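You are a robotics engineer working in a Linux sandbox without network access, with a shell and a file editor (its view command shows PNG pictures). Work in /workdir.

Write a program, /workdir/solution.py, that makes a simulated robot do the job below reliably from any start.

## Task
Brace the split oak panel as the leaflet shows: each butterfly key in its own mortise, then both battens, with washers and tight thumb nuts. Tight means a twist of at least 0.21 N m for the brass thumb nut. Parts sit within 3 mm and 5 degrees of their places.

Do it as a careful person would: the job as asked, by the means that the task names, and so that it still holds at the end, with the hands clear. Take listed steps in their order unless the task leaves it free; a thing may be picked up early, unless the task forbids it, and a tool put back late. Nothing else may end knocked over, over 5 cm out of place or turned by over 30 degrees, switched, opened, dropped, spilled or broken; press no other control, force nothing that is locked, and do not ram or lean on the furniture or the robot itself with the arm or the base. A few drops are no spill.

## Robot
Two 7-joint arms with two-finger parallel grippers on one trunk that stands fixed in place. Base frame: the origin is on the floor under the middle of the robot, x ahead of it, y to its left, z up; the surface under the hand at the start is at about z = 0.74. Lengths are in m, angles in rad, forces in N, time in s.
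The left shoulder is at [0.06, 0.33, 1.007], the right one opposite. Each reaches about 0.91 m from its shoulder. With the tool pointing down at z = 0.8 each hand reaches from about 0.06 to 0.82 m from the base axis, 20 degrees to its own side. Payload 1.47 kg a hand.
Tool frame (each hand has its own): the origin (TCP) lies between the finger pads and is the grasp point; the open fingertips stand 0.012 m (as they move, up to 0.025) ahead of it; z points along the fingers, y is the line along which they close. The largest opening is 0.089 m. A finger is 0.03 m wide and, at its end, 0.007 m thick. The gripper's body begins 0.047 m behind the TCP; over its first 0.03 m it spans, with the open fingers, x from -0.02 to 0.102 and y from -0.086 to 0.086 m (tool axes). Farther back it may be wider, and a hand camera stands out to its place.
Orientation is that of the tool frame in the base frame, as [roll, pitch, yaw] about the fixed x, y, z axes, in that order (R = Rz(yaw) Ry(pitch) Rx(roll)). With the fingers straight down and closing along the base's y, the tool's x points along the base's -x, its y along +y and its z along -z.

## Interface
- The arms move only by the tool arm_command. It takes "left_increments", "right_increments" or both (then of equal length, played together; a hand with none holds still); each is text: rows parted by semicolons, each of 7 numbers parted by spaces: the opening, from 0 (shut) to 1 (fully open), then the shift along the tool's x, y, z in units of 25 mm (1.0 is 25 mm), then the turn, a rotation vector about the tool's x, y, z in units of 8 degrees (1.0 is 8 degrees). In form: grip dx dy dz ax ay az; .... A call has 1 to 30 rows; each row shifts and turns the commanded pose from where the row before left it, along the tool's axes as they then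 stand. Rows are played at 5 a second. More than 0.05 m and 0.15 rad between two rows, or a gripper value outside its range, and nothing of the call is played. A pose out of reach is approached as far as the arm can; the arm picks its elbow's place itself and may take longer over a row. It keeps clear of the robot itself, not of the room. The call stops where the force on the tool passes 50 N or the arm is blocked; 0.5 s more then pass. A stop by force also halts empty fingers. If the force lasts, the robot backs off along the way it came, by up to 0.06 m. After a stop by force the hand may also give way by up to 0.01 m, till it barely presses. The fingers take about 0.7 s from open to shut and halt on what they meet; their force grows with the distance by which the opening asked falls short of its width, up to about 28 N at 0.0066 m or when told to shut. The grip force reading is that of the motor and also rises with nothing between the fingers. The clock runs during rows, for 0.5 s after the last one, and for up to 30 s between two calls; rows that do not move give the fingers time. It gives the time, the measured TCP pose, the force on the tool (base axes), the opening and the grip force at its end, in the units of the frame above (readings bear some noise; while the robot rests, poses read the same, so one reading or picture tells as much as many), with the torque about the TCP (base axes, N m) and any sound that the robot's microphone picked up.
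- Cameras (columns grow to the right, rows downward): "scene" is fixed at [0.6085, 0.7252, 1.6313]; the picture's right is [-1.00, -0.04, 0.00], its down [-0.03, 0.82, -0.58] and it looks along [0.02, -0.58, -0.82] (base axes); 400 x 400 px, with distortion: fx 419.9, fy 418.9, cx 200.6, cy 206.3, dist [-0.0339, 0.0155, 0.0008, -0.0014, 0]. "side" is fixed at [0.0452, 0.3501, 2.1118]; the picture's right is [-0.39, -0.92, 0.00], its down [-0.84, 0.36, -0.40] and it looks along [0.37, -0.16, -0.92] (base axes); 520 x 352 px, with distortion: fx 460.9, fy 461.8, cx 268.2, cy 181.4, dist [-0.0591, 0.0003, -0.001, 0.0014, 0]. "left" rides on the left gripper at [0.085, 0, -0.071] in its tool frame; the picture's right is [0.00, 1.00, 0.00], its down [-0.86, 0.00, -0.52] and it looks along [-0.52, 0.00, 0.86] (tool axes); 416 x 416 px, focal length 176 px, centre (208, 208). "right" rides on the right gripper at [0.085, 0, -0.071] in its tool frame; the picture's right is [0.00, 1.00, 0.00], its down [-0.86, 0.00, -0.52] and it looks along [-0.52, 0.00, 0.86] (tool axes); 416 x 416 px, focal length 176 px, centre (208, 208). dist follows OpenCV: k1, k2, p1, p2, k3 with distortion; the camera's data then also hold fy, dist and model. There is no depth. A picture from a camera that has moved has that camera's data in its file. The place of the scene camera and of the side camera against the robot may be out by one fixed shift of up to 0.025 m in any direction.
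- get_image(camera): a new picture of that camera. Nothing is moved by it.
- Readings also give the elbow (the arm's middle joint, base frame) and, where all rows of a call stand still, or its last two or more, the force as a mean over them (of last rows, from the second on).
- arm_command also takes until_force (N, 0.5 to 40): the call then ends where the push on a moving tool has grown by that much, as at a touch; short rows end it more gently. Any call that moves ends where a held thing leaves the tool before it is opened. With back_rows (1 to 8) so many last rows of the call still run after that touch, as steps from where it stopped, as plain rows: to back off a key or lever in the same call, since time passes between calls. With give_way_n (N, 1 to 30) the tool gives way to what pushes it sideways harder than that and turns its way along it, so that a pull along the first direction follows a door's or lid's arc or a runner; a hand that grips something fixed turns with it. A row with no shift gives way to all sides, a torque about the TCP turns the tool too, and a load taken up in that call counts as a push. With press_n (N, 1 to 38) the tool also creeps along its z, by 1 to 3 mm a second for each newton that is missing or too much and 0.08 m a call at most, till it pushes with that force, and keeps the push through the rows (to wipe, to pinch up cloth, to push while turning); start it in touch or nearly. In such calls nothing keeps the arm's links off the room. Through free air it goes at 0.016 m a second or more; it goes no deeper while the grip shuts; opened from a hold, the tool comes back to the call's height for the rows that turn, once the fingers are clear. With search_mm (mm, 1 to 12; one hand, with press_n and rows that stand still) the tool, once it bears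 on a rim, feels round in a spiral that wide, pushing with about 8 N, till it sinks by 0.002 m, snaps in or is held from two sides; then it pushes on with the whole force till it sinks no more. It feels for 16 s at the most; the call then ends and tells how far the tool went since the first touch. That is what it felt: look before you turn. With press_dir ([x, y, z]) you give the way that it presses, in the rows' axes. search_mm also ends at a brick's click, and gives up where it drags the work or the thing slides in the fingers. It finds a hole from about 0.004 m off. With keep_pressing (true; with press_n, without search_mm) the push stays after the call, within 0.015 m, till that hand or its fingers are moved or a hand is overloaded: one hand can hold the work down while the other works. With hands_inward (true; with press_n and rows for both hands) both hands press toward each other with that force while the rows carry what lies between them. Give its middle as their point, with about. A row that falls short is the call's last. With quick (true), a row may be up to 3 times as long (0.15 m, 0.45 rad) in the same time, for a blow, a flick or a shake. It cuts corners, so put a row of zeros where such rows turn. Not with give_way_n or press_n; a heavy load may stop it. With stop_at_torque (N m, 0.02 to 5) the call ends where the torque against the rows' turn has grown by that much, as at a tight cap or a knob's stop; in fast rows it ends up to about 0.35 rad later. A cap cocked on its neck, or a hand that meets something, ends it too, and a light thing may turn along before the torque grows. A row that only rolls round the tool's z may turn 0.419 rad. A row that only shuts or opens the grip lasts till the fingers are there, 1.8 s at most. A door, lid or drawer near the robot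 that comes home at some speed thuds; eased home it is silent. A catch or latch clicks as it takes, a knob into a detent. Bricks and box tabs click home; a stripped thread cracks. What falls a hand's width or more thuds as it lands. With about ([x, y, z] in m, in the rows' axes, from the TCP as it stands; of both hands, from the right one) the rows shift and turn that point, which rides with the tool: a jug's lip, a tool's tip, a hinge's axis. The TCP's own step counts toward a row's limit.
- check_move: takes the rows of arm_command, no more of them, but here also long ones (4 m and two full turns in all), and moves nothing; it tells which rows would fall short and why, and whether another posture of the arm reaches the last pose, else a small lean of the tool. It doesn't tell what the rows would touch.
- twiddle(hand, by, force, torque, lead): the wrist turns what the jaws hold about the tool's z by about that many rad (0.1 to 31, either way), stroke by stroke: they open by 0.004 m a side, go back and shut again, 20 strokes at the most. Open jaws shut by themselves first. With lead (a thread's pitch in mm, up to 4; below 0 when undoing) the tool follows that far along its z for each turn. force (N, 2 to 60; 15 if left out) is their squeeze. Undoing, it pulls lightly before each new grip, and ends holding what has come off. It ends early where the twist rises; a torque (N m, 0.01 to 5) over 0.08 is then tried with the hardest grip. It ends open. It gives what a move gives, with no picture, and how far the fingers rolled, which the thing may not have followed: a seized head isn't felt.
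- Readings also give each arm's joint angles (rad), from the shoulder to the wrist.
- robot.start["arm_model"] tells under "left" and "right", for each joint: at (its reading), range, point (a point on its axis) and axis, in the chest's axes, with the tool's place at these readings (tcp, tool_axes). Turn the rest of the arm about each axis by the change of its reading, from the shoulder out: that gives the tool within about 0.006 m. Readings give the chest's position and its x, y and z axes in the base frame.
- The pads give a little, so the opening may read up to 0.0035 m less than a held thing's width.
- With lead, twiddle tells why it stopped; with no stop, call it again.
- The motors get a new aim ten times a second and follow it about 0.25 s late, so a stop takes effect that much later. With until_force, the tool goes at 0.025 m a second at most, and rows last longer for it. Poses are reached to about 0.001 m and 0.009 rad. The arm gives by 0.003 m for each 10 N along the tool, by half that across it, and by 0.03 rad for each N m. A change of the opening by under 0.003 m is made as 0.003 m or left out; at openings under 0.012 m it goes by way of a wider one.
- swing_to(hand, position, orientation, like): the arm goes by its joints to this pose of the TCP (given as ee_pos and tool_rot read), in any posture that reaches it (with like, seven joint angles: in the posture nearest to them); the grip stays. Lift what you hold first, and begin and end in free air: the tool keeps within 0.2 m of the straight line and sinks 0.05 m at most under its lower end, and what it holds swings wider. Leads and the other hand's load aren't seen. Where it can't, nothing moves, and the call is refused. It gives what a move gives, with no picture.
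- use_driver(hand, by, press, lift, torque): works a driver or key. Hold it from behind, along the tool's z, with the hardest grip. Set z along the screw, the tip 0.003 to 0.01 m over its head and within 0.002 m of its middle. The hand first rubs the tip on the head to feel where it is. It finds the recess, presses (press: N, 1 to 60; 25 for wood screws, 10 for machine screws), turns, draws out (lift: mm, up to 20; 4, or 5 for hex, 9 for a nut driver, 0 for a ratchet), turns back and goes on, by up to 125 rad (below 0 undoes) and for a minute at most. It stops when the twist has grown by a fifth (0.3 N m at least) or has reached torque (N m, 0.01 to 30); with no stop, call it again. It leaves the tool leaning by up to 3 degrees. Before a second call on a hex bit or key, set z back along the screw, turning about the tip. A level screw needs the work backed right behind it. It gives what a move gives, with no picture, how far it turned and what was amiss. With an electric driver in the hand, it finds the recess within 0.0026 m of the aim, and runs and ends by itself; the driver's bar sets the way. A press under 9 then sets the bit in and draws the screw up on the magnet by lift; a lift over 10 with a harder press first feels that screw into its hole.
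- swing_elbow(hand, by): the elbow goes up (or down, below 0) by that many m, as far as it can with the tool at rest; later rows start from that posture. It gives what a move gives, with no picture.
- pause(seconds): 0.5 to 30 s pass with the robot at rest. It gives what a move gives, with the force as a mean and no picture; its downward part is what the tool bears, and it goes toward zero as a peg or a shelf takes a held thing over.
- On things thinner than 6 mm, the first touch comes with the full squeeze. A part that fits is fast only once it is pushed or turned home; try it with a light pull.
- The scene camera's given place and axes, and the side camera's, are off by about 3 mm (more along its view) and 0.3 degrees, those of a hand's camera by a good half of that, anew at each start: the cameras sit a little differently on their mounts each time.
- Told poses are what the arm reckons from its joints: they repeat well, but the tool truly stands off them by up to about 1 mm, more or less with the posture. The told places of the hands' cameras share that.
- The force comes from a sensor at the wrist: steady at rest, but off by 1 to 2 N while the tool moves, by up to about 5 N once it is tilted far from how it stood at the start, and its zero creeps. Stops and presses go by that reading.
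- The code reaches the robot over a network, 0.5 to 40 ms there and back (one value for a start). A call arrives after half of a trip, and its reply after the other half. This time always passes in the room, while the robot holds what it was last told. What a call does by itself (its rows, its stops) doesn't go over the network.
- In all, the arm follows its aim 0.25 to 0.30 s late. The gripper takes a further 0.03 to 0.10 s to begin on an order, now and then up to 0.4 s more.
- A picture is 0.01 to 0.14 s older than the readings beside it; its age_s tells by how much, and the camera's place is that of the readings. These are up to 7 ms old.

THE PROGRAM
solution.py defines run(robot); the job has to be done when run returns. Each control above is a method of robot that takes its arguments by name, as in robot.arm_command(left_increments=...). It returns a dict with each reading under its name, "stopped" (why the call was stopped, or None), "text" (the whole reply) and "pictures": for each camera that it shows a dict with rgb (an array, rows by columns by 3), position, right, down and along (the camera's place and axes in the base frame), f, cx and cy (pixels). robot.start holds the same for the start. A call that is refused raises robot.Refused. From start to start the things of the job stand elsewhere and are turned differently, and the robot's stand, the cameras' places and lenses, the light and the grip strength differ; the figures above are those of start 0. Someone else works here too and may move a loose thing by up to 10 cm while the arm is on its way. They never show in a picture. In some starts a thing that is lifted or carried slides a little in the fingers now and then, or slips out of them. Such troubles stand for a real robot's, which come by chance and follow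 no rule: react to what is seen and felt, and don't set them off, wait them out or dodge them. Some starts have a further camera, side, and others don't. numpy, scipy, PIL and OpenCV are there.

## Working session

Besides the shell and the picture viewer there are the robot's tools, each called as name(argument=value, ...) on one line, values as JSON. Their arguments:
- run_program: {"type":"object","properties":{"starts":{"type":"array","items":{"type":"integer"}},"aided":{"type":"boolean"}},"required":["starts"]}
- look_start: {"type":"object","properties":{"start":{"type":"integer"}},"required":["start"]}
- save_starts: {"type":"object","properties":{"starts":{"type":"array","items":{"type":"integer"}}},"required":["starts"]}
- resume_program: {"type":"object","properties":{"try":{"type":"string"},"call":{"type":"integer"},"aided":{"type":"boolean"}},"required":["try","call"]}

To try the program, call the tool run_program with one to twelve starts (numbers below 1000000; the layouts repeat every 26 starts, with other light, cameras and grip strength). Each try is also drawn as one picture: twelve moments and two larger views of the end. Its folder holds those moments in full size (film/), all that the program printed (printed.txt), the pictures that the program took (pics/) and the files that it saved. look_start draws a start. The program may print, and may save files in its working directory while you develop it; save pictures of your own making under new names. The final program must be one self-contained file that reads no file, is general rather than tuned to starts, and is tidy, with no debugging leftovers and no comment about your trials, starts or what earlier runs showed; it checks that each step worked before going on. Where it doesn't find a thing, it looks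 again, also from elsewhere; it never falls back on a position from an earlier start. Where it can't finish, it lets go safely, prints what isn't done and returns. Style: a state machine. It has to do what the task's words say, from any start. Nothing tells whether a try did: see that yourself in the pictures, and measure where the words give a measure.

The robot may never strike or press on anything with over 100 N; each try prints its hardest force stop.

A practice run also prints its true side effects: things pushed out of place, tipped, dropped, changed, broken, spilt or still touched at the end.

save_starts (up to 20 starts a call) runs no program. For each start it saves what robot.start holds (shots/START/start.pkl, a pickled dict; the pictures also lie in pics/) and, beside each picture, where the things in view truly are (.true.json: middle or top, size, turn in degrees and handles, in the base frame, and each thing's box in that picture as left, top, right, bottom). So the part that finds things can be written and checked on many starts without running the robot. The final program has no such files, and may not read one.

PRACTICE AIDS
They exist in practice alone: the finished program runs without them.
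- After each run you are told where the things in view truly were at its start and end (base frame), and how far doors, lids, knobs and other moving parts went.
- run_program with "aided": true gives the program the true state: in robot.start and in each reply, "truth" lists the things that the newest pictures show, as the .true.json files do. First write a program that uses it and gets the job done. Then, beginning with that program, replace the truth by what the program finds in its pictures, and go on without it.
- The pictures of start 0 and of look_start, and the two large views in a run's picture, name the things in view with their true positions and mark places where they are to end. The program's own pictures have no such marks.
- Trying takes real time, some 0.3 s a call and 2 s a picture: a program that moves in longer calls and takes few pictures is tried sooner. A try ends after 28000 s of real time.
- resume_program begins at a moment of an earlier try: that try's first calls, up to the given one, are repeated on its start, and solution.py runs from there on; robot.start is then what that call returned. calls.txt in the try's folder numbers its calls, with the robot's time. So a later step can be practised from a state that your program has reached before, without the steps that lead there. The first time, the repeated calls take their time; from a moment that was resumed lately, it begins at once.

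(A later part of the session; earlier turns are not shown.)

```bash
cd /workdir && cat src/d_parts.py src/e_hands.py
```

```text
# --------------------------------------------------------------------------- the loose parts

@dataclass(eq=False)
class Part:
    shape: Shape
    frame: np.ndarray
    score: float = 0.0
    inspected: bool = False         # whether its frame comes from a close look from all sides

    @property
    def position(self):
        return apply(self.frame, self.shape.middle)[:2]

    @property
    def tilt(self):
        return angle_between(self.frame[:3, 2], UP)

    def corners(self, grow=0.0):
        """The corners of a convex body round the part."""
        rim = outline(self.shape)
        rim = rim + grow * np.sign(rim)
        return apply(self.frame, np.vstack([at_height(rim, 0.0), at_height(rim, self.shape.height)]))

    @property
    def footprint(self):
        return cv2.convexHull(np.float32(self.corners()[:, :2]))[:, 0]


def likeness(kind, contrast):
    """How well a tint, taken against the ground round it, suits the top of a part of this kind."""
    light, red, yellow = np.moveaxis(contrast, -1, 0)
    if kind == "key":
        return (ramp(red + 0.3 * light, 0.02, 0.07) * ramp(light, 0.65, 0.45)
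                * ramp(red, 0.45, 0.3) * ramp(yellow, 0.5, 0.35))
    if kind == "batten":
        return ramp(light, 0.2, 0.45) * ramp(yellow, 0.5, 0.35) * ramp(yellow, -0.1, 0.0)
    if kind == "washer":
        return ramp(light, 0.35, 0.7) * ramp(yellow, 0.0, -0.08)
    return ramp(yellow + 0.5 * light, 0.3, 0.5) * ramp(yellow, -0.1, 0.03) * ramp(red, 0.45, 0.3)


def evidence(views, kind, grid, z):
    """Blend the views on the plane z: likeness, and the edges' directions as doubled angles."""
    total, weights = np.zeros((grid.rows, grid.columns, 3), np.float32), 0.0
    for view in views:
        tint, seen = view.from_above(view.tint, grid, z)
        ground, _ = view.from_above(view.ground, grid, z)
        down, across = (cv2.Sobel(tint * np.float32([1, 2, 0.7]), -1, *order, scale=1 / 8) for order in ((0, 1), (1, 0)))
        a, b, c = (np.sum(p * q, axis=2) for p, q in ((down, down), (down, across), (across, across)))
        strength = a + c + (grid.cell * 9) ** 2
        rays = unit(grid.points(z) - view.camera[:3, 3])
        weight = (cv2.erode(seen.astype(np.uint8), None) * rays[..., 2] ** 4).astype(np.float32)[..., None]
        total += weight * np.dstack([likeness(kind, tint - ground), (a - c) / strength, 2 * b / strength])
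        weights = weights + weight
    return total / (weights + 0.01)


def template(shape, yaw, cell):
    """What `evidence` shows of a part's top: like inside and unlike round it, with edges between."""
    reach = cell * math.ceil((math.hypot(shape.length, shape.width) / 2 + 0.008) / cell)
    fine = Grid.around((0, 0), reach + cell / 3, reach + cell / 3, cell / 3)
    top = fine.paint([turned(outline(shape), yaw)])
    fine.paint([turned(circle(shape.bore) + middle, yaw) for middle in bores(shape)], 0.0, top)
    solid = top.astype(np.uint8)
    depth = (cv2.distanceTransform(solid, cv2.DIST_L2, 5) - cv2.distanceTransform(1 - solid, cv2.DIST_L2, 5)) * fine.cell
    inside, outside = (depth > 0.001) & (depth < 0.008), (depth < -0.001) & (depth > -0.007)
    down, across = np.gradient(cv2.GaussianBlur(top, (0, 0), 1.5))
    slope = np.hypot(down, across) + 1e-9
    layers = np.dstack([inside / inside.sum() - outside / outside.sum(),
                        (down ** 2 - across ** 2) / slope / slope.sum(), 2 * down * across / slope / slope.sum()])
    return 9 * cv2.resize(layers.astype(np.float32), None, fx=1 / 3, fy=1 / 3, interpolation=cv2.INTER_AREA)


def match(views, shapes, grid, base=TABLE_Z):
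    """Where parts of these shapes, all of one kind, may lie on the level `base`: best first, none overlapping."""
    layers = cv2.split(evidence(views, shapes[0].kind, grid, base + shapes[0].height))
    found = []
    for shape in shapes:
        yaws = np.linspace(0, math.pi, 1 if shape.round else round(shape.length / grid.cell), endpoint=False)
        best, best_yaw = np.zeros_like(layers[0]), np.zeros_like(layers[0])
        for yaw in yaws:
            like, *edge = (cv2.filter2D(layer, -1, kernel, borderType=cv2.BORDER_CONSTANT)
                           for layer, kernel in zip(layers, cv2.split(template(shape, yaw, grid.cell))))
            score = np.sqrt(np.maximum(like, 0) * np.maximum(sum(edge), 0))
            best_yaw[score > best], best = yaw, np.maximum(score, best)
        for row, column in zip(*np.nonzero((best == cv2.dilate(best, np.ones((9, 9)))) & (best > 0.25))):
            found.append(Part(shape, flat(*grid.place(row, column), base, best_yaw[row, column]), best[row, column]))
    kept = []
    for part in sorted(found, key=lambda part: -part.score):
        if not any(overlap(part, other) for other in kept):
            kept.append(part)
    return kept


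def overlap(part, other):
    hulls = [each.footprint * 1000 for each in (part, other)]
    return cv2.intersectConvexConvex(*hulls)[0] > 0.15 * min(map(cv2.contourArea, hulls))


@lru_cache(maxsize=None)
def part_edges(shape, spacing=0.003):
    """A part's rims, bores and upright corners. Of a bevel, the middle makes the outline."""
    def ring(diameter):
        return circle(diameter, round(math.pi * diameter / spacing) + 2)

    def add(points, normals, others, crease):
        pieces.append((points, *np.broadcast_arrays(normals, others, points)[:2], np.full(len(points), crease)))

    pieces = []
    body = ring(shape.length) if shape.round else outline(shape)
    rims = [(body, shape.collar, -1, shape.bevel), (body, shape.height, 1, shape.bevel)]
    rims += [(ring(shape.bore)[::-1] + middle, z, cap, 0.0)
             for middle in bores(shape) for z, cap in ((0.0, -1), (shape.height, 1))]
    for (rim, z, cap, bevel), crease in product(rims, (False, True)):
        margin = 0.002 if bevel and not shape.round else 0.0
        points, normals = along_edges(rim, z - cap * bevel * (1 if crease else 0.5), spacing, margin)
        add(points - normals * bevel * (0 if crease else 0.5), normals, cap * UP, crease)
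    if shape.collar:        # its rim shows only from underneath
        points, normals = along_edges(ring(COLLAR_WIDTH), 0.0005, spacing)
        add(points, unit(normals - 0.3 * UP), -UP, True)
    sides = along_edges(body, 0.0, 1.0)[1]
    levels = np.arange(shape.collar + 0.004, shape.height - 0.003, spacing)
    for corner, before, after in zip(body, np.roll(sides, 1, axis=0), sides):
        if np.cross(before, after)[2] > 0:
            add(np.array([[*corner, z] for z in levels]), before, after, False)
    points, normals, others, creases = map(np.concatenate, zip(*pieces))
    return Edges(points, normals, others, spacing * 0.7, creases)


def bare_table(views, panel, grid):
    """For each cell, how surely it shows the bare wood of the table that the panel lies on."""
    around = apply(panel, along_edges(rectangle(*np.add(PANEL_SIZE, 0.14)), -PANEL_HEIGHT, 0.004)[0])
    total, weights = 0.0, 0.02
    for view in views:
        samples = view.sample(view.ground, view.project(around))[view.sees(around)]
        if len(samples) >= 20:
            tint, seen = view.from_above(view.tint, grid, TABLE_Z)
            bare = np.all(np.abs(tint - np.median(samples, axis=0)) < [0.55, 0.06, 0.13], axis=2)
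            weight = seen * unit(grid.points(TABLE_Z) - view.camera[:3, 3])[..., 2] ** 4
            total, weights = total + weight * bare, weights + weight
    return cv2.medianBlur(np.float32(np.zeros((grid.rows, grid.columns)) + total / weights), 5)
# --------------------------------------------------------------------------- the arms

FINGERS_DOWN = np.diag([-1.0, 1.0, -1.0, 1.0])
WRIST_TURN_LIMIT = 2.6
REST_POSTURE = [-0.55, -0.38, 0.0, 2.19, 0.0, 1.33, -0.6]       # the elbow up and no joint near a stop
ROW_SHIFT, ROW_TURN = 0.025, math.radians(8)        # the units of a row


class Setback(Exception):
    """A step did not work out; the job looks again and carries on from what it finds."""


def tool_pose(position, yaw, tilt=0.0):
    """Fingers down, the camera's side facing yaw + pi; a tilt about the closing line raises the camera."""
    return flat(*position, yaw) @ FINGERS_DOWN @ pose(turn=(0.0, tilt, 0.0))


def yaw_and_lean(tool):
    """Split an orientation into a turn about the vertical and, after it, a lean about a level axis."""
    axis = np.cross([0.0, 0.0, -1.0], tool[:3, 2])
    lean = unit(axis) * math.atan2(np.linalg.norm(axis), -tool[2, 2])
    return heading(pose(turn=-lean) @ tool @ FINGERS_DOWN), lean


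def wrist(hand, tool):
    """The wrist's distance from the shoulder, and the last joint's turn from the middle of its range."""
    x, y, z = (tool[:3, 3] - SHOULDER[hand]) @ tool[:3, :3]
    return math.hypot(z - WRIST_BACK, math.hypot(x, y) - WRIST_OFFSET), math.atan2(y, x)


def in_reach(hand, tool, slack=0.0):
    span, turn = wrist(hand, tool)
    return WRIST_NEAREST - 0.04 < span < WRIST_REACH + slack and abs(turn) < WRIST_TURN_LIMIT + 10 * slack


def bearing(hand, point):
    return math.atan2(point[1] - SHOULDER[hand][1], point[0] - SHOULDER[hand][0])


def between(hand, start, goal, shift=0.04, turn=0.13, start_turn=None):
    """Poses on the straight way from start to goal; the wrist goes round the way its joint allows."""
    (yaw0, lean0), (yaw1, lean1) = yaw_and_lean(start), yaw_and_lean(goal)
    start_turn = wrist(hand, start)[1] if start_turn is None else start_turn
    expected = wrist(hand, goal)[1] - start_turn + bearing(hand, goal[:3, 3]) - bearing(hand, start[:3, 3])
    swing = wrap(yaw1 - yaw0)
    if abs(swing) > 0.25:
        swing = expected + wrap(swing - expected)
    way = goal[:3, 3] - start[:3, 3]
    count = max(1, math.ceil(max(np.linalg.norm(way) / shift, math.hypot(swing, np.linalg.norm(lean1 - lean0)) / turn)))
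    return [pose(start[:3, 3] + way * share, lean0 + (lean1 - lean0) * share) @ flat(0, 0, 0, yaw0 + swing * share)
            @ FINGERS_DOWN for share in np.arange(1, count + 1) / count]


class Hand:
    """One arm with its gripper and camera."""

    def __init__(self, robot, name, readings):
        self.robot, self.name, self.readings = robot, name, readings
        self.grip = min(1.0, self.opening / MAX_OPENING)
        self.mount, self.cast = CAMERA_MOUNT, 0.0
        self.rest = tool_pose(SHOULDER[name] + [0.30, SIDE[name] * 0.21, 0.04], math.pi)
        self.held_width = 0.0
        self.held = None            # the part between the fingers, with its frame in the tool's

    def read(self, what):
        return np.array(self.readings[f"{self.name}_{what}"], float)

    @property
    def tool(self):
        return pose(self.read("ee_pos"), Rotation.from_euler("xyz", self.read("tool_rot")).as_rotvec())

    @property
    def opening(self):
        return float(self.read("grip_width"))

    @property
    def turn(self):
        return SIDE[self.name] * self.read("joint angles")[6]

    @property
    def wound_up(self):
        """As the arm works its elbow drifts sideways and its wrist may flip, which brings joints near their stops."""
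        angles = self.read("joint angles")
        return abs(angles[2]) > 1.2 or abs(angles[4]) > 1.5

    @property
    def twist(self):
        return float(self.read("wrist_torque")[2])

    @property
    def holding(self):
        return self.held is not None and abs(self.opening - self.held_width) < 0.003

    def call(self, control, **arguments):
        try:
            reply = getattr(self.robot, control)(**arguments)
        except self.robot.Refused as refusal:
            raise Setback(f"{control} was refused: {refusal}") from refusal
        self.readings.update(reply)
        return reply

    def look(self):
        picture = self.call("get_image", camera=self.name)["pictures"][self.name]
        return View(picture, self.tool, self.opening, self.mount, self.cast)

    def play(self, steps, **options):
        """Play steps (shift and turn in the tool's axes); why the arm stopped early, or None."""
        for first in range(0, len(steps), 30):
            rows = [[self.grip, *np.divide(step[:3], ROW_SHIFT), *np.divide(step[3:], ROW_TURN)]
                    for step in steps[first:first + 30]]
            text = ";".join(" ".join(f"{value:.5f}" for value in row) for row in rows)
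            stopped = self.call("arm_command", **{f"{self.name}_increments": text}, **options)["stopped"]
            if stopped:
                return stopped
        return None

    def steps_through(self, goals):
        here, turn, steps = self.tool, self.turn, []
        for goal in goals:
            for there in between(self.name, here, goal, start_turn=turn):
                step = np.linalg.inv(here) @ there
                steps.append(np.r_[step[:3, 3], Rotation.from_matrix(step[:3, :3]).as_rotvec()])
                here = there
            turn = None
        return steps

    def miss(self, goal):
        error = np.linalg.inv(self.tool) @ goal
        return np.linalg.norm(error[:3, 3]), Rotation.from_matrix(error[:3, :3]).magnitude()

    def go(self, *goals, opening=None):
        """Move through free air by way of these poses."""
        if opening is not None:
            self.grip = min(1.0, opening / MAX_OPENING)
        stopped = self.play(self.steps_through(goals) + [np.zeros(6)])
        for _ in range(2):
            if not stopped and 0.005 < self.miss(goals[-1])[0] < 0.05:
                stopped = self.play(self.steps_through(goals[-1:]) + [np.zeros(6)])
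        gap, angle = self.miss(goals[-1])
        if stopped or gap > 0.008 or angle > 0.05:
            self.check_hold()
            raise Setback(f"the {self.name} hand did not get where it was sent ({stopped or 'out of reach'})")

    def swing_to_rest(self):
        self.call("swing_to", hand=self.name, position=self.rest[:3, 3].tolist(),
                  orientation=Rotation.from_matrix(self.rest[:3, :3]).as_euler("xyz").tolist(), like=REST_POSTURE)

    def raise_elbow(self):
        _, lift, swivel, *_ = self.read("joint angles")
        if abs(math.sin(lift) * math.sin(swivel)) > 0.2:
            self.call("swing_elbow", hand=self.name, by=0.2)

    def settle(self, goal, within=0.0003, tries=4):
        """Go to a pose close by and nudge till the tool stands over it; the joints move in small jumps."""
        self.go(goal)
        for _ in range(tries):
            tool = self.tool
            error, twist = goal[:3, 3] - tool[:3, 3], Rotation.from_matrix(goal[:3, :3] @ tool[:3, :3].T).as_rotvec()
            if np.linalg.norm(error[:2]) < within and abs(error[2]) < 0.001 and abs(twist[2]) < 0.007:
                break
            self.play([0.6 * np.r_[error @ tool[:3, :3], twist @ tool[:3, :3]]])

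    def feel(self, rise, force, shift=0.004):
        """Move straight up or down till something pushes back; whether something did."""
        return self.feel_to(raised(self.tool, rise), force, shift)

    def feel_to(self, goal, force, shift=0.004):
        way = (np.linalg.inv(self.tool) @ goal)[:3, 3]
        count = max(1, math.ceil(np.linalg.norm(way) / shift))
        step = np.r_[way / count, 0.0, 0.0, 0.0]
        touched = self.play([step] * count, until_force=force) is not None
        self.check_hold()
        return touched

    def check_hold(self):
        if self.held and not self.holding:
            raise Setback(f"the {self.held.shape.name} slipped from the {self.name} hand")

    def press(self, force, way=(0.0, 0.0, 0.0), **options):
        """Push straight down with this force, sliding along a way if one is given."""
        axes, count = self.tool[:3, :3], 4 + math.ceil(np.linalg.norm(way) / 0.004)
        return self.play([np.r_[np.divide(way, count) @ axes, np.zeros(3)]] * count, press_n=force,
                         press_dir=[round(float(v), 4) for v in -axes[2]], **options)

    def roll(self, angle, **options):
        """Turn about the tool's own axis, clockwise as seen from above; why the arm stopped early, or None."""
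        count = math.ceil(abs(angle) / 0.41)
        return self.play([np.r_[np.zeros(5), angle / count]] * count, **options) if abs(angle) > 0.05 else None

    def twist_up_to(self, twist):
        """Turn clockwise bit by bit; whether the wrist, at rest, comes to read this twist."""
        for _ in range(40):
            self.play([np.r_[np.zeros(5), 0.015]])
            if self.twist >= twist:
                return True
        return False

    def open_to(self, opening):
        self.grip = min(1.0, opening / MAX_OPENING)
        self.play([np.zeros(6)])


def overhead(hand, spot, height):
    """A pose whose camera looks down on a spot of the table from this height, with the fingers out of the way."""
    above = flat(*SHOULDER[hand][:2], TABLE_Z + height, bearing(hand, spot))
    far = min(distance(spot, SHOULDER[hand]), 0.82)
    for tilt, outward in ((0.54, 0.0), (0.35, 0.0), (0.15, 0.0), (0.0, 0.03), (0.0, 0.08), (0.0, 0.13)):
        tool = tool_pose((0.0, 0.0, 0.0), math.pi, tilt)
        tool = above @ pose([far + outward, 0.0, 0.0] - (tool @ CAMERA_MOUNT)[:3, 3]) @ tool
        if wrist(hand, tool)[0] > WRIST_NEAREST:
            break
    return tool


def close_up(hand, spot, height, turn):
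    """A pose that shows a spot slantwise from close by, leaning about it as far as the arm's reach asks."""
    for lean in (0.0, 0.2, -0.2, 0.4, -0.4, 0.6, 0.8):
        tool = (flat(*spot[:2], TABLE_Z + 0.02, bearing(hand, spot)) @ pose(turn=(0.0, -lean, 0.0))
                @ tool_pose((0.0, 0.0, height - 0.02), math.pi + turn))
        if WRIST_NEAREST < wrist(hand, tool)[0] < WRIST_REACH - 0.015:
            break
    return tool
```

```bash
cd /workdir && cat src/f_plan.py
```

```text
# --------------------------------------------------------------------------- room to move

WORK_AREA = Grid.around((0.60, 0.10), 0.50, 0.80, 0.002)
MARGINS = (0.002, 0.004, 0.008, 0.014)


def filled(blocks, spacing):
    """Points all through six-sided blocks, each given by its eight corners."""
    clouds = []
    for block in blocks:
        cloud = block.reshape(2, 2, 2, 3)
        for axis in range(3):
            low, high = np.take(cloud, 0, axis), np.take(cloud, 1, axis)
            count = 1 + math.ceil(np.linalg.norm(high - low, axis=-1).max() / spacing)
            cloud = np.linspace(low, high, count, axis=axis)
        clouds.append(cloud.reshape(-1, 3))
    return np.vstack(clouds)


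@lru_cache(maxsize=1024)
def finger_points(opening):
    blocks = finger_blocks(opening)
    return np.vstack([filled(blocks[::3], 0.004), filled(blocks, 0.008)])


@lru_cache(maxsize=None)
def part_points(shape):
    half_x, half_y = shape.length / 2, shape.width / 2
    return filled([box_corners((-half_x, half_x), (-half_y, half_y), (0.0, shape.height))], 0.008)


BODY_POINTS = filled(BODY_BLOCKS, 0.02)


class Relief:
    """How high things stand over each cell of the work area."""

    def __init__(self, panel, leaflet, parts, bare):
        self.bare, self.grown = bare, {}
        mat = rectangle(*np.add(PANEL_SIZE, 2 * CRADLE_MARGIN))
        block = rectangle(BLOCK_LENGTH, BLOCK_LENGTH)
        tops = [(mat, MAT_HEIGHT - PANEL_HEIGHT)]
        tops += [(block + corner - np.sign(corner) * BLOCK_LENGTH / 2, BLOCK_HEIGHT - PANEL_HEIGHT) for corner in mat]
        tops += [(rectangle(*PANEL_SIZE), 0.0)] + [(mortise(key), -MORTISE_DEPTH) for key in KEYS]
        things = [apply(stud, at_height(circle(0.007), 0.0)) for stud in studs(panel)]
        things += [apply(part.frame, at_height(outline(part.shape), part.shape.height)) if part.tilt < 0.01
                   else at_height(part.footprint, part.corners()[:, 2].max()) for part in parts]
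        heights = np.full((WORK_AREA.rows, WORK_AREA.columns), TABLE_Z, np.float32)
        for top in [apply(panel, at_height(*top)) for top in tops] + sorted(things, key=lambda top: top[0, 2]):
            WORK_AREA.paint([top], top[0, 2], heights)
        self.tent = np.zeros_like(heights)
        if leaflet is not None:
            x, y, _ = np.moveaxis(apply(np.linalg.inv(leaflet), WORK_AREA.points(TABLE_Z)), -1, 0)
            wall = x > LEAFLET_DEPTH + 0.005        # the leaflet stands with its back to a wall
            beside = np.abs(y) > LEAFLET_WIDTH / 2 + 0.005
            self.tent = np.float32(ramp(x, -0.006, LEAFLET_LEAN - 0.006) * LEAFLET_HEIGHT * ~beside + wall)
        self.heights = np.maximum(heights, TABLE_Z + self.tent)
        self.floor = cv2.erode(self.heights, np.ones((3, 3)))

    def over(self, points, margin):
        """How far each point is above the highest thing within the margin round it."""
        if margin not in self.grown:
            size = 2 * round(margin / WORK_AREA.cell) + 1
            self.grown[margin] = cv2.dilate(self.heights, cv2.getStructuringElement(cv2.MORPH_ELLIPSE, (size, size)))
        return points[:, 2] - WORK_AREA.values(self.grown[margin], points)

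    def touches(self, tool, opening, margin=MARGINS[0]):
        """Whether the gripper at this pose comes within the margin of something; its body keeps farther off."""
        return (self.over(apply(tool, finger_points(round(opening, 3))), margin).min() < 0.0
                or self.over(apply(tool, BODY_POINTS), 2 * margin + 0.004).min() < 0.006)

    def crowding(self, tool, opening):
        """The cost of the things round the gripper at this pose; endless where it would touch one."""
        cost = next((price for margin, price in zip(MARGINS, (math.inf, 0.5, 0.15, 0.04))
                     if self.touches(tool, opening, margin)), 0.0)
        fingers = apply(tool, finger_points(round(opening, 3)))
        low = fingers[fingers[:, 2] < TABLE_Z + 0.02]
        return cost + (0.5 * np.mean(1 - WORK_AREA.values(self.bare, low)) if len(low) else 0.0)

    def headroom(self, tool, points):
        """How far the tool has to rise for these points of it to pass well over everything."""
        places = apply(tool, points)
        foreign = TABLE_Z + 0.02 * (1 - WORK_AREA.values(self.bare, places)) - places[:, 2]
        return 0.015 + max(-self.over(places, 0.02).min(), foreign.max())

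    def route(self, hand, goal, opening):
        """Poses that take a hand up, across and down to the goal, no higher than they need to be."""
        points = [finger_points(round(width, 3)) for width in (hand.opening, opening)] + [BODY_POINTS]
        if hand.held:
            points.append(apply(hand.held.frame, part_points(hand.held.shape)))
        points, start, routes = np.vstack(points), hand.tool, []
        stride = 0.025 if hand.held else 0.04
        straight = between(hand.name, start, goal, 0.01, start_turn=hand.turn)
        for back in (0.0, 0.07, 0.14, 0.22):
            via = flat(-back, 0.0, 0.0) @ straight[len(straight) // 2]
            path = [start, *between(hand.name, start, via, stride, start_turn=hand.turn),
                    *between(hand.name, via, goal, stride)]
            level = max(tool[2, 3] + self.headroom(tool, points) for tool in path)
            path = [raised(tool, max(level - tool[2, 3], 0.0)) for tool in path]
            spans = [wrist(hand.name, tool)[0] for tool in path]
            strain = max(max(spans) - WRIST_REACH, WRIST_NEAREST - min(spans), 0.0)
            routes.append((6 * level + back + 20 * strain, path))
        return min(routes, key=lambda route: route[0])[1] + [goal]

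    def free_spots(self, radius):
        """Places on the bare table with this much room round them."""
        free = (self.bare > 0.5) & (self.heights < TABLE_Z + 0.001)
        room = cv2.distanceTransform(free.astype(np.uint8), cv2.DIST_L2, 5) * WORK_AREA.cell
        return WORK_AREA.points(TABLE_Z)[::10, ::10][room[::10, ::10] > radius]


# --------------------------------------------------------------------------- grips

TILTS = (0.0, 0.07, -0.07, 0.14, -0.14, 0.21, 0.3, -0.25, 0.4, -0.45, 0.5, 0.6, 0.7, 0.8, 0.9, 1.0)
FITTING_TILT = 0.15         # a part is fitted with the tool at least this upright
MAX_ROLL = 0.8
SKEWS = ((0.0, 0.0), (0.25, 0.0), (-0.25, 0.0), (0.0, 0.12), (0.0, -0.12), (0.0, 0.24), (0.0, -0.24))   # yaw, roll
PAD_SPOTS = (0.0, 0.007, -0.007, 0.0125, -0.0125)       # where a part may lie across the pads' width
PAD_DEPTH, PAD_RIM = 0.008, 0.0015                      # and how far in from their tips, at the most and the least
TIP_CLEARANCE = 0.0012
RELEASE = 0.010             # how much the fingers open to let go
HOVER = 0.05


@dataclass(frozen=True)
class Hold:
    """A line through a part along which the fingers can close, in the part's frame."""
    point: tuple
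    axis: tuple
    width: float
    tip: float = 0.0        # if the part can be fitted while held so: the height of the fingers' lowest corner

    def squared(self, part, tool):
        """The part's frame in the tool's, once the pads have squared it up between them."""
        held = np.linalg.inv(tool) @ part.frame
        point, axis = apply(held, np.array(self.point)), held[:3, :3] @ self.axis
        return pose(point * [1, 0, 1], np.cross(axis, [0, 1, 0])) @ pose(-point) @ held


def holds(shape):
    faces = [Hold((0.0, 0.0, shape.height / 2), (0, 0, sign), shape.height) for sign in (1, -1)]
    if shape.round:
        z, tip = (0.0055, TIP_CLEARANCE) if shape is WASHER else (0.0095, 0.003)
        return [Hold((0.0, 0.0, z), (x, y, 0), shape.width, tip) for x, y in circle(2.0, 24)] + faces
    if shape is BATTEN:
        return [hold for x in (0.0, -0.02, 0.02, -0.045, 0.045) for sign in (1, -1) for hold in (
            Hold((x, 0.0, 0.011), (0, sign, 0), shape.width, 0.005 * (abs(x) < 0.03)),
            Hold((x, 0.0, shape.height / 2), (0, 0, sign), shape.height))]
    across = shape.waist + (shape.width - shape.waist) * FINGER_HALF_WIDTH / (shape.length / 2)
    return [hold for sign in (1, -1) for hold in (Hold((0.0, 0.0, 0.014), (sign, 0, 0), shape.length, 0.012),
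                                                  Hold((0.0, 0.0, 0.014), (0, sign, 0), across))] + faces


def same_ways(shape, frame):
    """The frames in which a part looks just as it does in this one."""
    turns = np.radians(np.arange(0, 360, 15 if shape.round else 180))
    return [frame @ flat(0.0, 0.0, 0.0, turn) for turn in turns]


def backed_off(tool, by):
    """The tool drawn back from between what it grips: upward, but in the plane of its pads."""
    return pose(by * unit(UP - tool[2, 1] * tool[:3, 1])) @ tool


def posture_cost(name, tool):
    """Endless out of reach; else it grows toward the limits of the arm."""
    if not (in_reach(name, tool) and in_reach(name, raised(tool, HOVER), slack=0.006)):
        return math.inf
    span, turn = wrist(name, tool)
    return (0.15 * float(ramp(span, WRIST_REACH - 0.03, WRIST_REACH))
            + 0.03 * abs(turn) + 0.2 * max(abs(turn) - 2.0, 0.0))


def best_landing(name, held, frames, relief, opening):
    """The cheapest of these frames to set a part down in, held so in the tool's frame: (cost, frame)."""
    best = (math.inf, None)
    for frame in frames:
        tool = frame @ np.linalg.inv(held)
        cost = posture_cost(name, tool)
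        if cost < best[0]:
            best = min(best, (cost + relief.crowding(tool, opening), frame), key=lambda option: option[0])
    return best


def righting(shape, held):
    """How to lean the tool so that a held part comes to stand as near upright as it can.

    Returns the cost of the work that is then left, and the lean in the tool's axes.
    """
    options = []
    for up in (held[:3, 2], -held[:3, 2])[:1 if shape.collar else 2]:
        axis, angle = unit(np.cross(up, -UP) + [0.0, 1e-9, 0.0]), angle_between(up, -UP)
        limit = 1 / max(abs(axis[0]) / MAX_ROLL, axis[1] / max(TILTS), axis[1] / min(TILTS))
        topples = math.atan2(COLLAR_WIDTH if shape.collar else shape.width, shape.height) - 0.15
        quarters = 0 if angle - limit < topples else 1 if angle - limit < math.pi / 2 + 0.3 else 2
        wanted = angle - quarters * math.pi / 2
        options.append((3 * quarters + 2 * max(wanted - limit, 0.0), axis * min(wanted, limit)))
    return min(options, key=lambda option: option[0])


@dataclass
class Grip:
    cost: float
    hand: str = None
    hold: Hold = None
    tool: np.ndarray = None
    opening: float = 0.0    # of the fingers as they go down round the part
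    place: object = None    # where the part goes straight to; without one it is first set down in easy reach


class GripPlanner:
    """Looks for the cheapest way to pick a part up: for one of its places if it can go there at once."""

    def __init__(self, part, relief, places, panel, failed):
        self.part, self.relief, self.places, self.panel, self.failed = part, relief, places, panel, failed
        self.corners = part.corners()
        self.best = Grip(math.inf)

    def plan(self, names):
        ways = []
        for hold, (yaw, roll) in product(holds(self.part.shape), SKEWS):
            x, y, z = self.part.frame[:3, :3] @ hold.axis
            slope = math.asin(np.clip(z, -1, 1)) + roll
            if abs(slope) <= MAX_ROLL and not (yaw and self.part.shape.kind != "key"):
                line = flat(0, 0, 0, math.atan2(y, x) - math.pi / 2 + yaw) @ pose(turn=(slope, 0.0, 0.0))
                cost = abs(slope) + abs(yaw) + abs(roll) * (1.5 + 20 * hold.width) + 4 * abs(hold.point[0])
                fits = hold.tip and not (yaw or roll) and self.part.tilt < 0.01
                ways += [(cost + abs(tilt), hold, line, tilt, True) for tilt in TILTS
                         if fits and abs(tilt) < FITTING_TILT]
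                ways += [(cost + abs(tilt) + 1.0, hold, line, tilt, False) for tilt in TILTS]
        for cost, hold, line, tilt, direct in sorted(ways, key=lambda way: way[0]):
            if cost >= self.best.cost:
                break
            tool = line @ tool_pose((0.0, 0.0, 0.0), 0.0, tilt)
            if not direct:
                cost += righting(self.part.shape, hold.squared(self.part, tool))[0]
            for name in names:
                if cost < self.best.cost:
                    self.weigh(cost, name, hold, tool, direct)
        return self.best if self.best.hand else None

    def placings(self, hold, tool, opening, direct):
        """Poses of a tool, turned like this one, that have the hold's line between the pads, with their costs."""
        point = apply(self.part.frame, np.array(hold.point))
        reach = min((finger_points(round(width, 3)) @ tool[2, :3]).min() for width in (opening, hold.width))
        lowest = self.corners[:, 2].min() + (hold.tip if direct else TIP_CLEARANCE)
        aside, _, ahead = np.abs((self.part.frame[:3, :3] @ hold.axis) @ tool[:3, :3]) * hold.width / 2
        for spot, rise in [(0.0, 0.0)] if direct else product(PAD_SPOTS, (0.0, 0.003, 0.006)):
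            rim = pose(point) @ tool @ pose((-spot, 0.0, -fingertip(hold.width)))
            depth = min((lowest - reach - rim[2, 3]) / tool[2, 2], PAD_DEPTH + ahead) - rise
            if direct or (depth - ahead >= PAD_RIM and abs(spot) + aside <= FINGER_HALF_WIDTH - PAD_RIM):
                cost = 0.0 if direct else 20 * abs(spot) + 60 * (PAD_DEPTH + ahead - depth)
                yield cost, rim @ pose((0.0, 0.0, depth))

    def weigh(self, cost, name, hold, turned_tool, direct):
        extent = 2 * np.abs((self.corners - apply(self.part.frame, np.array(hold.point))) @ turned_tool[:3, 1]).max()
        for play, price in ((0.018, 0.0), (0.011, 0.2), (0.006, 0.7)):
            opening = min(extent + play, MAX_OPENING)
            for extra, tool in self.placings(hold, turned_tool, opening, direct):
                total = cost + price + extra + 20 * max(extent + 0.006 - MAX_OPENING, 0.0)
                if total < self.best.cost:
                    total += posture_cost(name, tool) + sum(alike(tool, other) for other in self.failed)
                if total >= self.best.cost or any(self.relief.touches(*stage) for stage in (
                        (tool, opening), (tool, hold.width), (backed_off(tool, 0.02), opening))):
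                    continue
                onward, place = self.best_place(name, hold, tool) if direct else (0.0, None)
                total += self.relief.crowding(tool, opening) + onward
                if total < self.best.cost:
                    self.best = Grip(total, name, hold, tool, opening, place)

    def best_place(self, name, hold, tool):
        held = hold.squared(self.part, tool)
        options = [(best_landing(name, held, same_ways(place.shape, self.panel @ place.seat), self.relief,
                                 hold.width + RELEASE)[0] + place.price(name, self.panel), place)
                   for place in self.places]
        return min(options, key=lambda option: option[0], default=(math.inf, None))


def alike(tool, other):
    return distance(tool[:3, 3], other[:3, 3]) < 0.015 and np.trace(tool[:3, :3].T @ other[:3, :3]) > 2.9


def drags(part, relief, failed):
    """Ways to slide a part under the tips of the shut fingers, into the most room first: (cost, hand, tool, way)."""
    points, middle = apply(part.frame, part_edges(part.shape).points), apply(part.frame, part.shape.middle)
    halves = np.array([part.shape.length, part.shape.width, part.shape.height]) / 2
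    top = middle + UP / np.max(np.abs(part.frame[2, :3]) / halves)
    base = points[:, 2].min()
    level = (np.abs(relief.heights - base) < 0.003) & ((relief.bare > 0.5) | (base > TABLE_Z + 0.003))
    room = cv2.distanceTransform(level.astype(np.uint8), cv2.DIST_L2, 5) * WORK_AREA.cell
    ways = []
    for way in at_height(np.vstack([circle(2 * length, 24) for length in (0.025, 0.045, 0.07)]), 0.0):
        swept = points + np.linspace(0.1 * way, way, 10)[:, None]
        snags = np.mean(WORK_AREA.values(relief.floor, swept) > swept[..., 2] + 0.002)
        cramped = ramp(WORK_AREA.values(room, points + way), 0.025, 0.0).mean()
        ways.append((60 * snags + 2 * cramped + 3 * np.linalg.norm(way) + 4 * unit(middle)[:2] @ way[:2], way))
    tools = []
    for yaw, tilt in product(np.radians(np.arange(0, 360, 15)), (0.0, 0.3, 0.6, 0.9)):
        tool = tool_pose((0.0, 0.0, 0.0), yaw, tilt)
        tips = apply(tool, finger_points(0.0))
        tool = pose(top - tips[tips[:, 2] < tips[:, 2].min() + 1e-4].mean(axis=0)) @ tool
        tools += [(tilt + posture_cost(name, tool) + sum(alike(tool, other) for other in failed), name, tool)
                  for name in SIDE if not relief.touches(tool, 0.0)]
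    tools = sorted((each for each in tools if each[0] < math.inf), key=lambda each: each[0])
    for cost, way in sorted(ways, key=lambda each: each[0]):
        for price, name, tool in tools:
            stages = [pose(share * way) @ tool for share in (0.25, 0.5, 0.75, 1.0)]
            if all(in_reach(name, stage) and not relief.touches(stage, 0.0) for stage in stages):
                yield cost + price, name, tool, way
                break


# --------------------------------------------------------------------------- the leaflet's steps

@dataclass(eq=False)
class Place:
    """Where a part belongs, in the panel's frame."""
    name: str
    shape: Shape
    seat: np.ndarray        # the part's frame once it is home
    entry: float            # its height over the seat when it first meets the mortise's rim or the stud
    slide: float = 0.0      # its height over the seat when it has been pushed as far as it goes
    done: bool = False

    def price(self, name, panel):
        """A nut has to be turned with the tool upright, which takes more reach than setting it on."""
        if self.shape is not NUT:
            return 0.0
        x, y, z = (panel @ self.seat)[:3, 3]
        return posture_cost(name, tool_pose((x, y, z + 0.03), bearing(name, (x, y)) + math.pi))

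    def has(self, part, panel):
        """Whether this part sits here, as far down as a push would take it."""
        there = np.linalg.inv(panel @ self.seat) @ part.frame
        askew = 0.0 if part.shape.round else abs(wrap(heading(there), math.pi))
        return (part.shape is self.shape and part.tilt < 0.25 and askew < 0.06
                and math.hypot(*there[:2, 3]) < 0.004 and -0.004 < there[2, 3] < self.slide + 0.003)


def leaflet_steps():
    sides = {"first": -1, "second": 1}
    corners = {f"{end} stud of the {side} batten": (sx * STUD_X, sy * STUD_Y)
               for side, sy in sides.items() for end, sx in (("far", 1), ("near", -1))}
    on_washer = BATTEN.height + WASHER.height
    return [[Place(key.name, key, flat(0.0, MORTISE_Y[key], -MORTISE_DEPTH), MORTISE_DEPTH) for key in KEYS],
            [Place(f"{side} batten", BATTEN, flat(0.0, sy * STUD_Y, 0.0), STUD_HEIGHT) for side, sy in sides.items()],
            [Place(f"washer on the {name}", WASHER, flat(*xy, BATTEN.height), STUD_HEIGHT - BATTEN.height)
             for name, xy in corners.items()],
            [Place(f"thumb nut on the {name}", NUT, flat(*xy, on_washer), STUD_HEIGHT - on_washer,
                   STUD_HEIGHT - on_washer - NUT_LEAD_IN) for name, xy in corners.items()]]
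```

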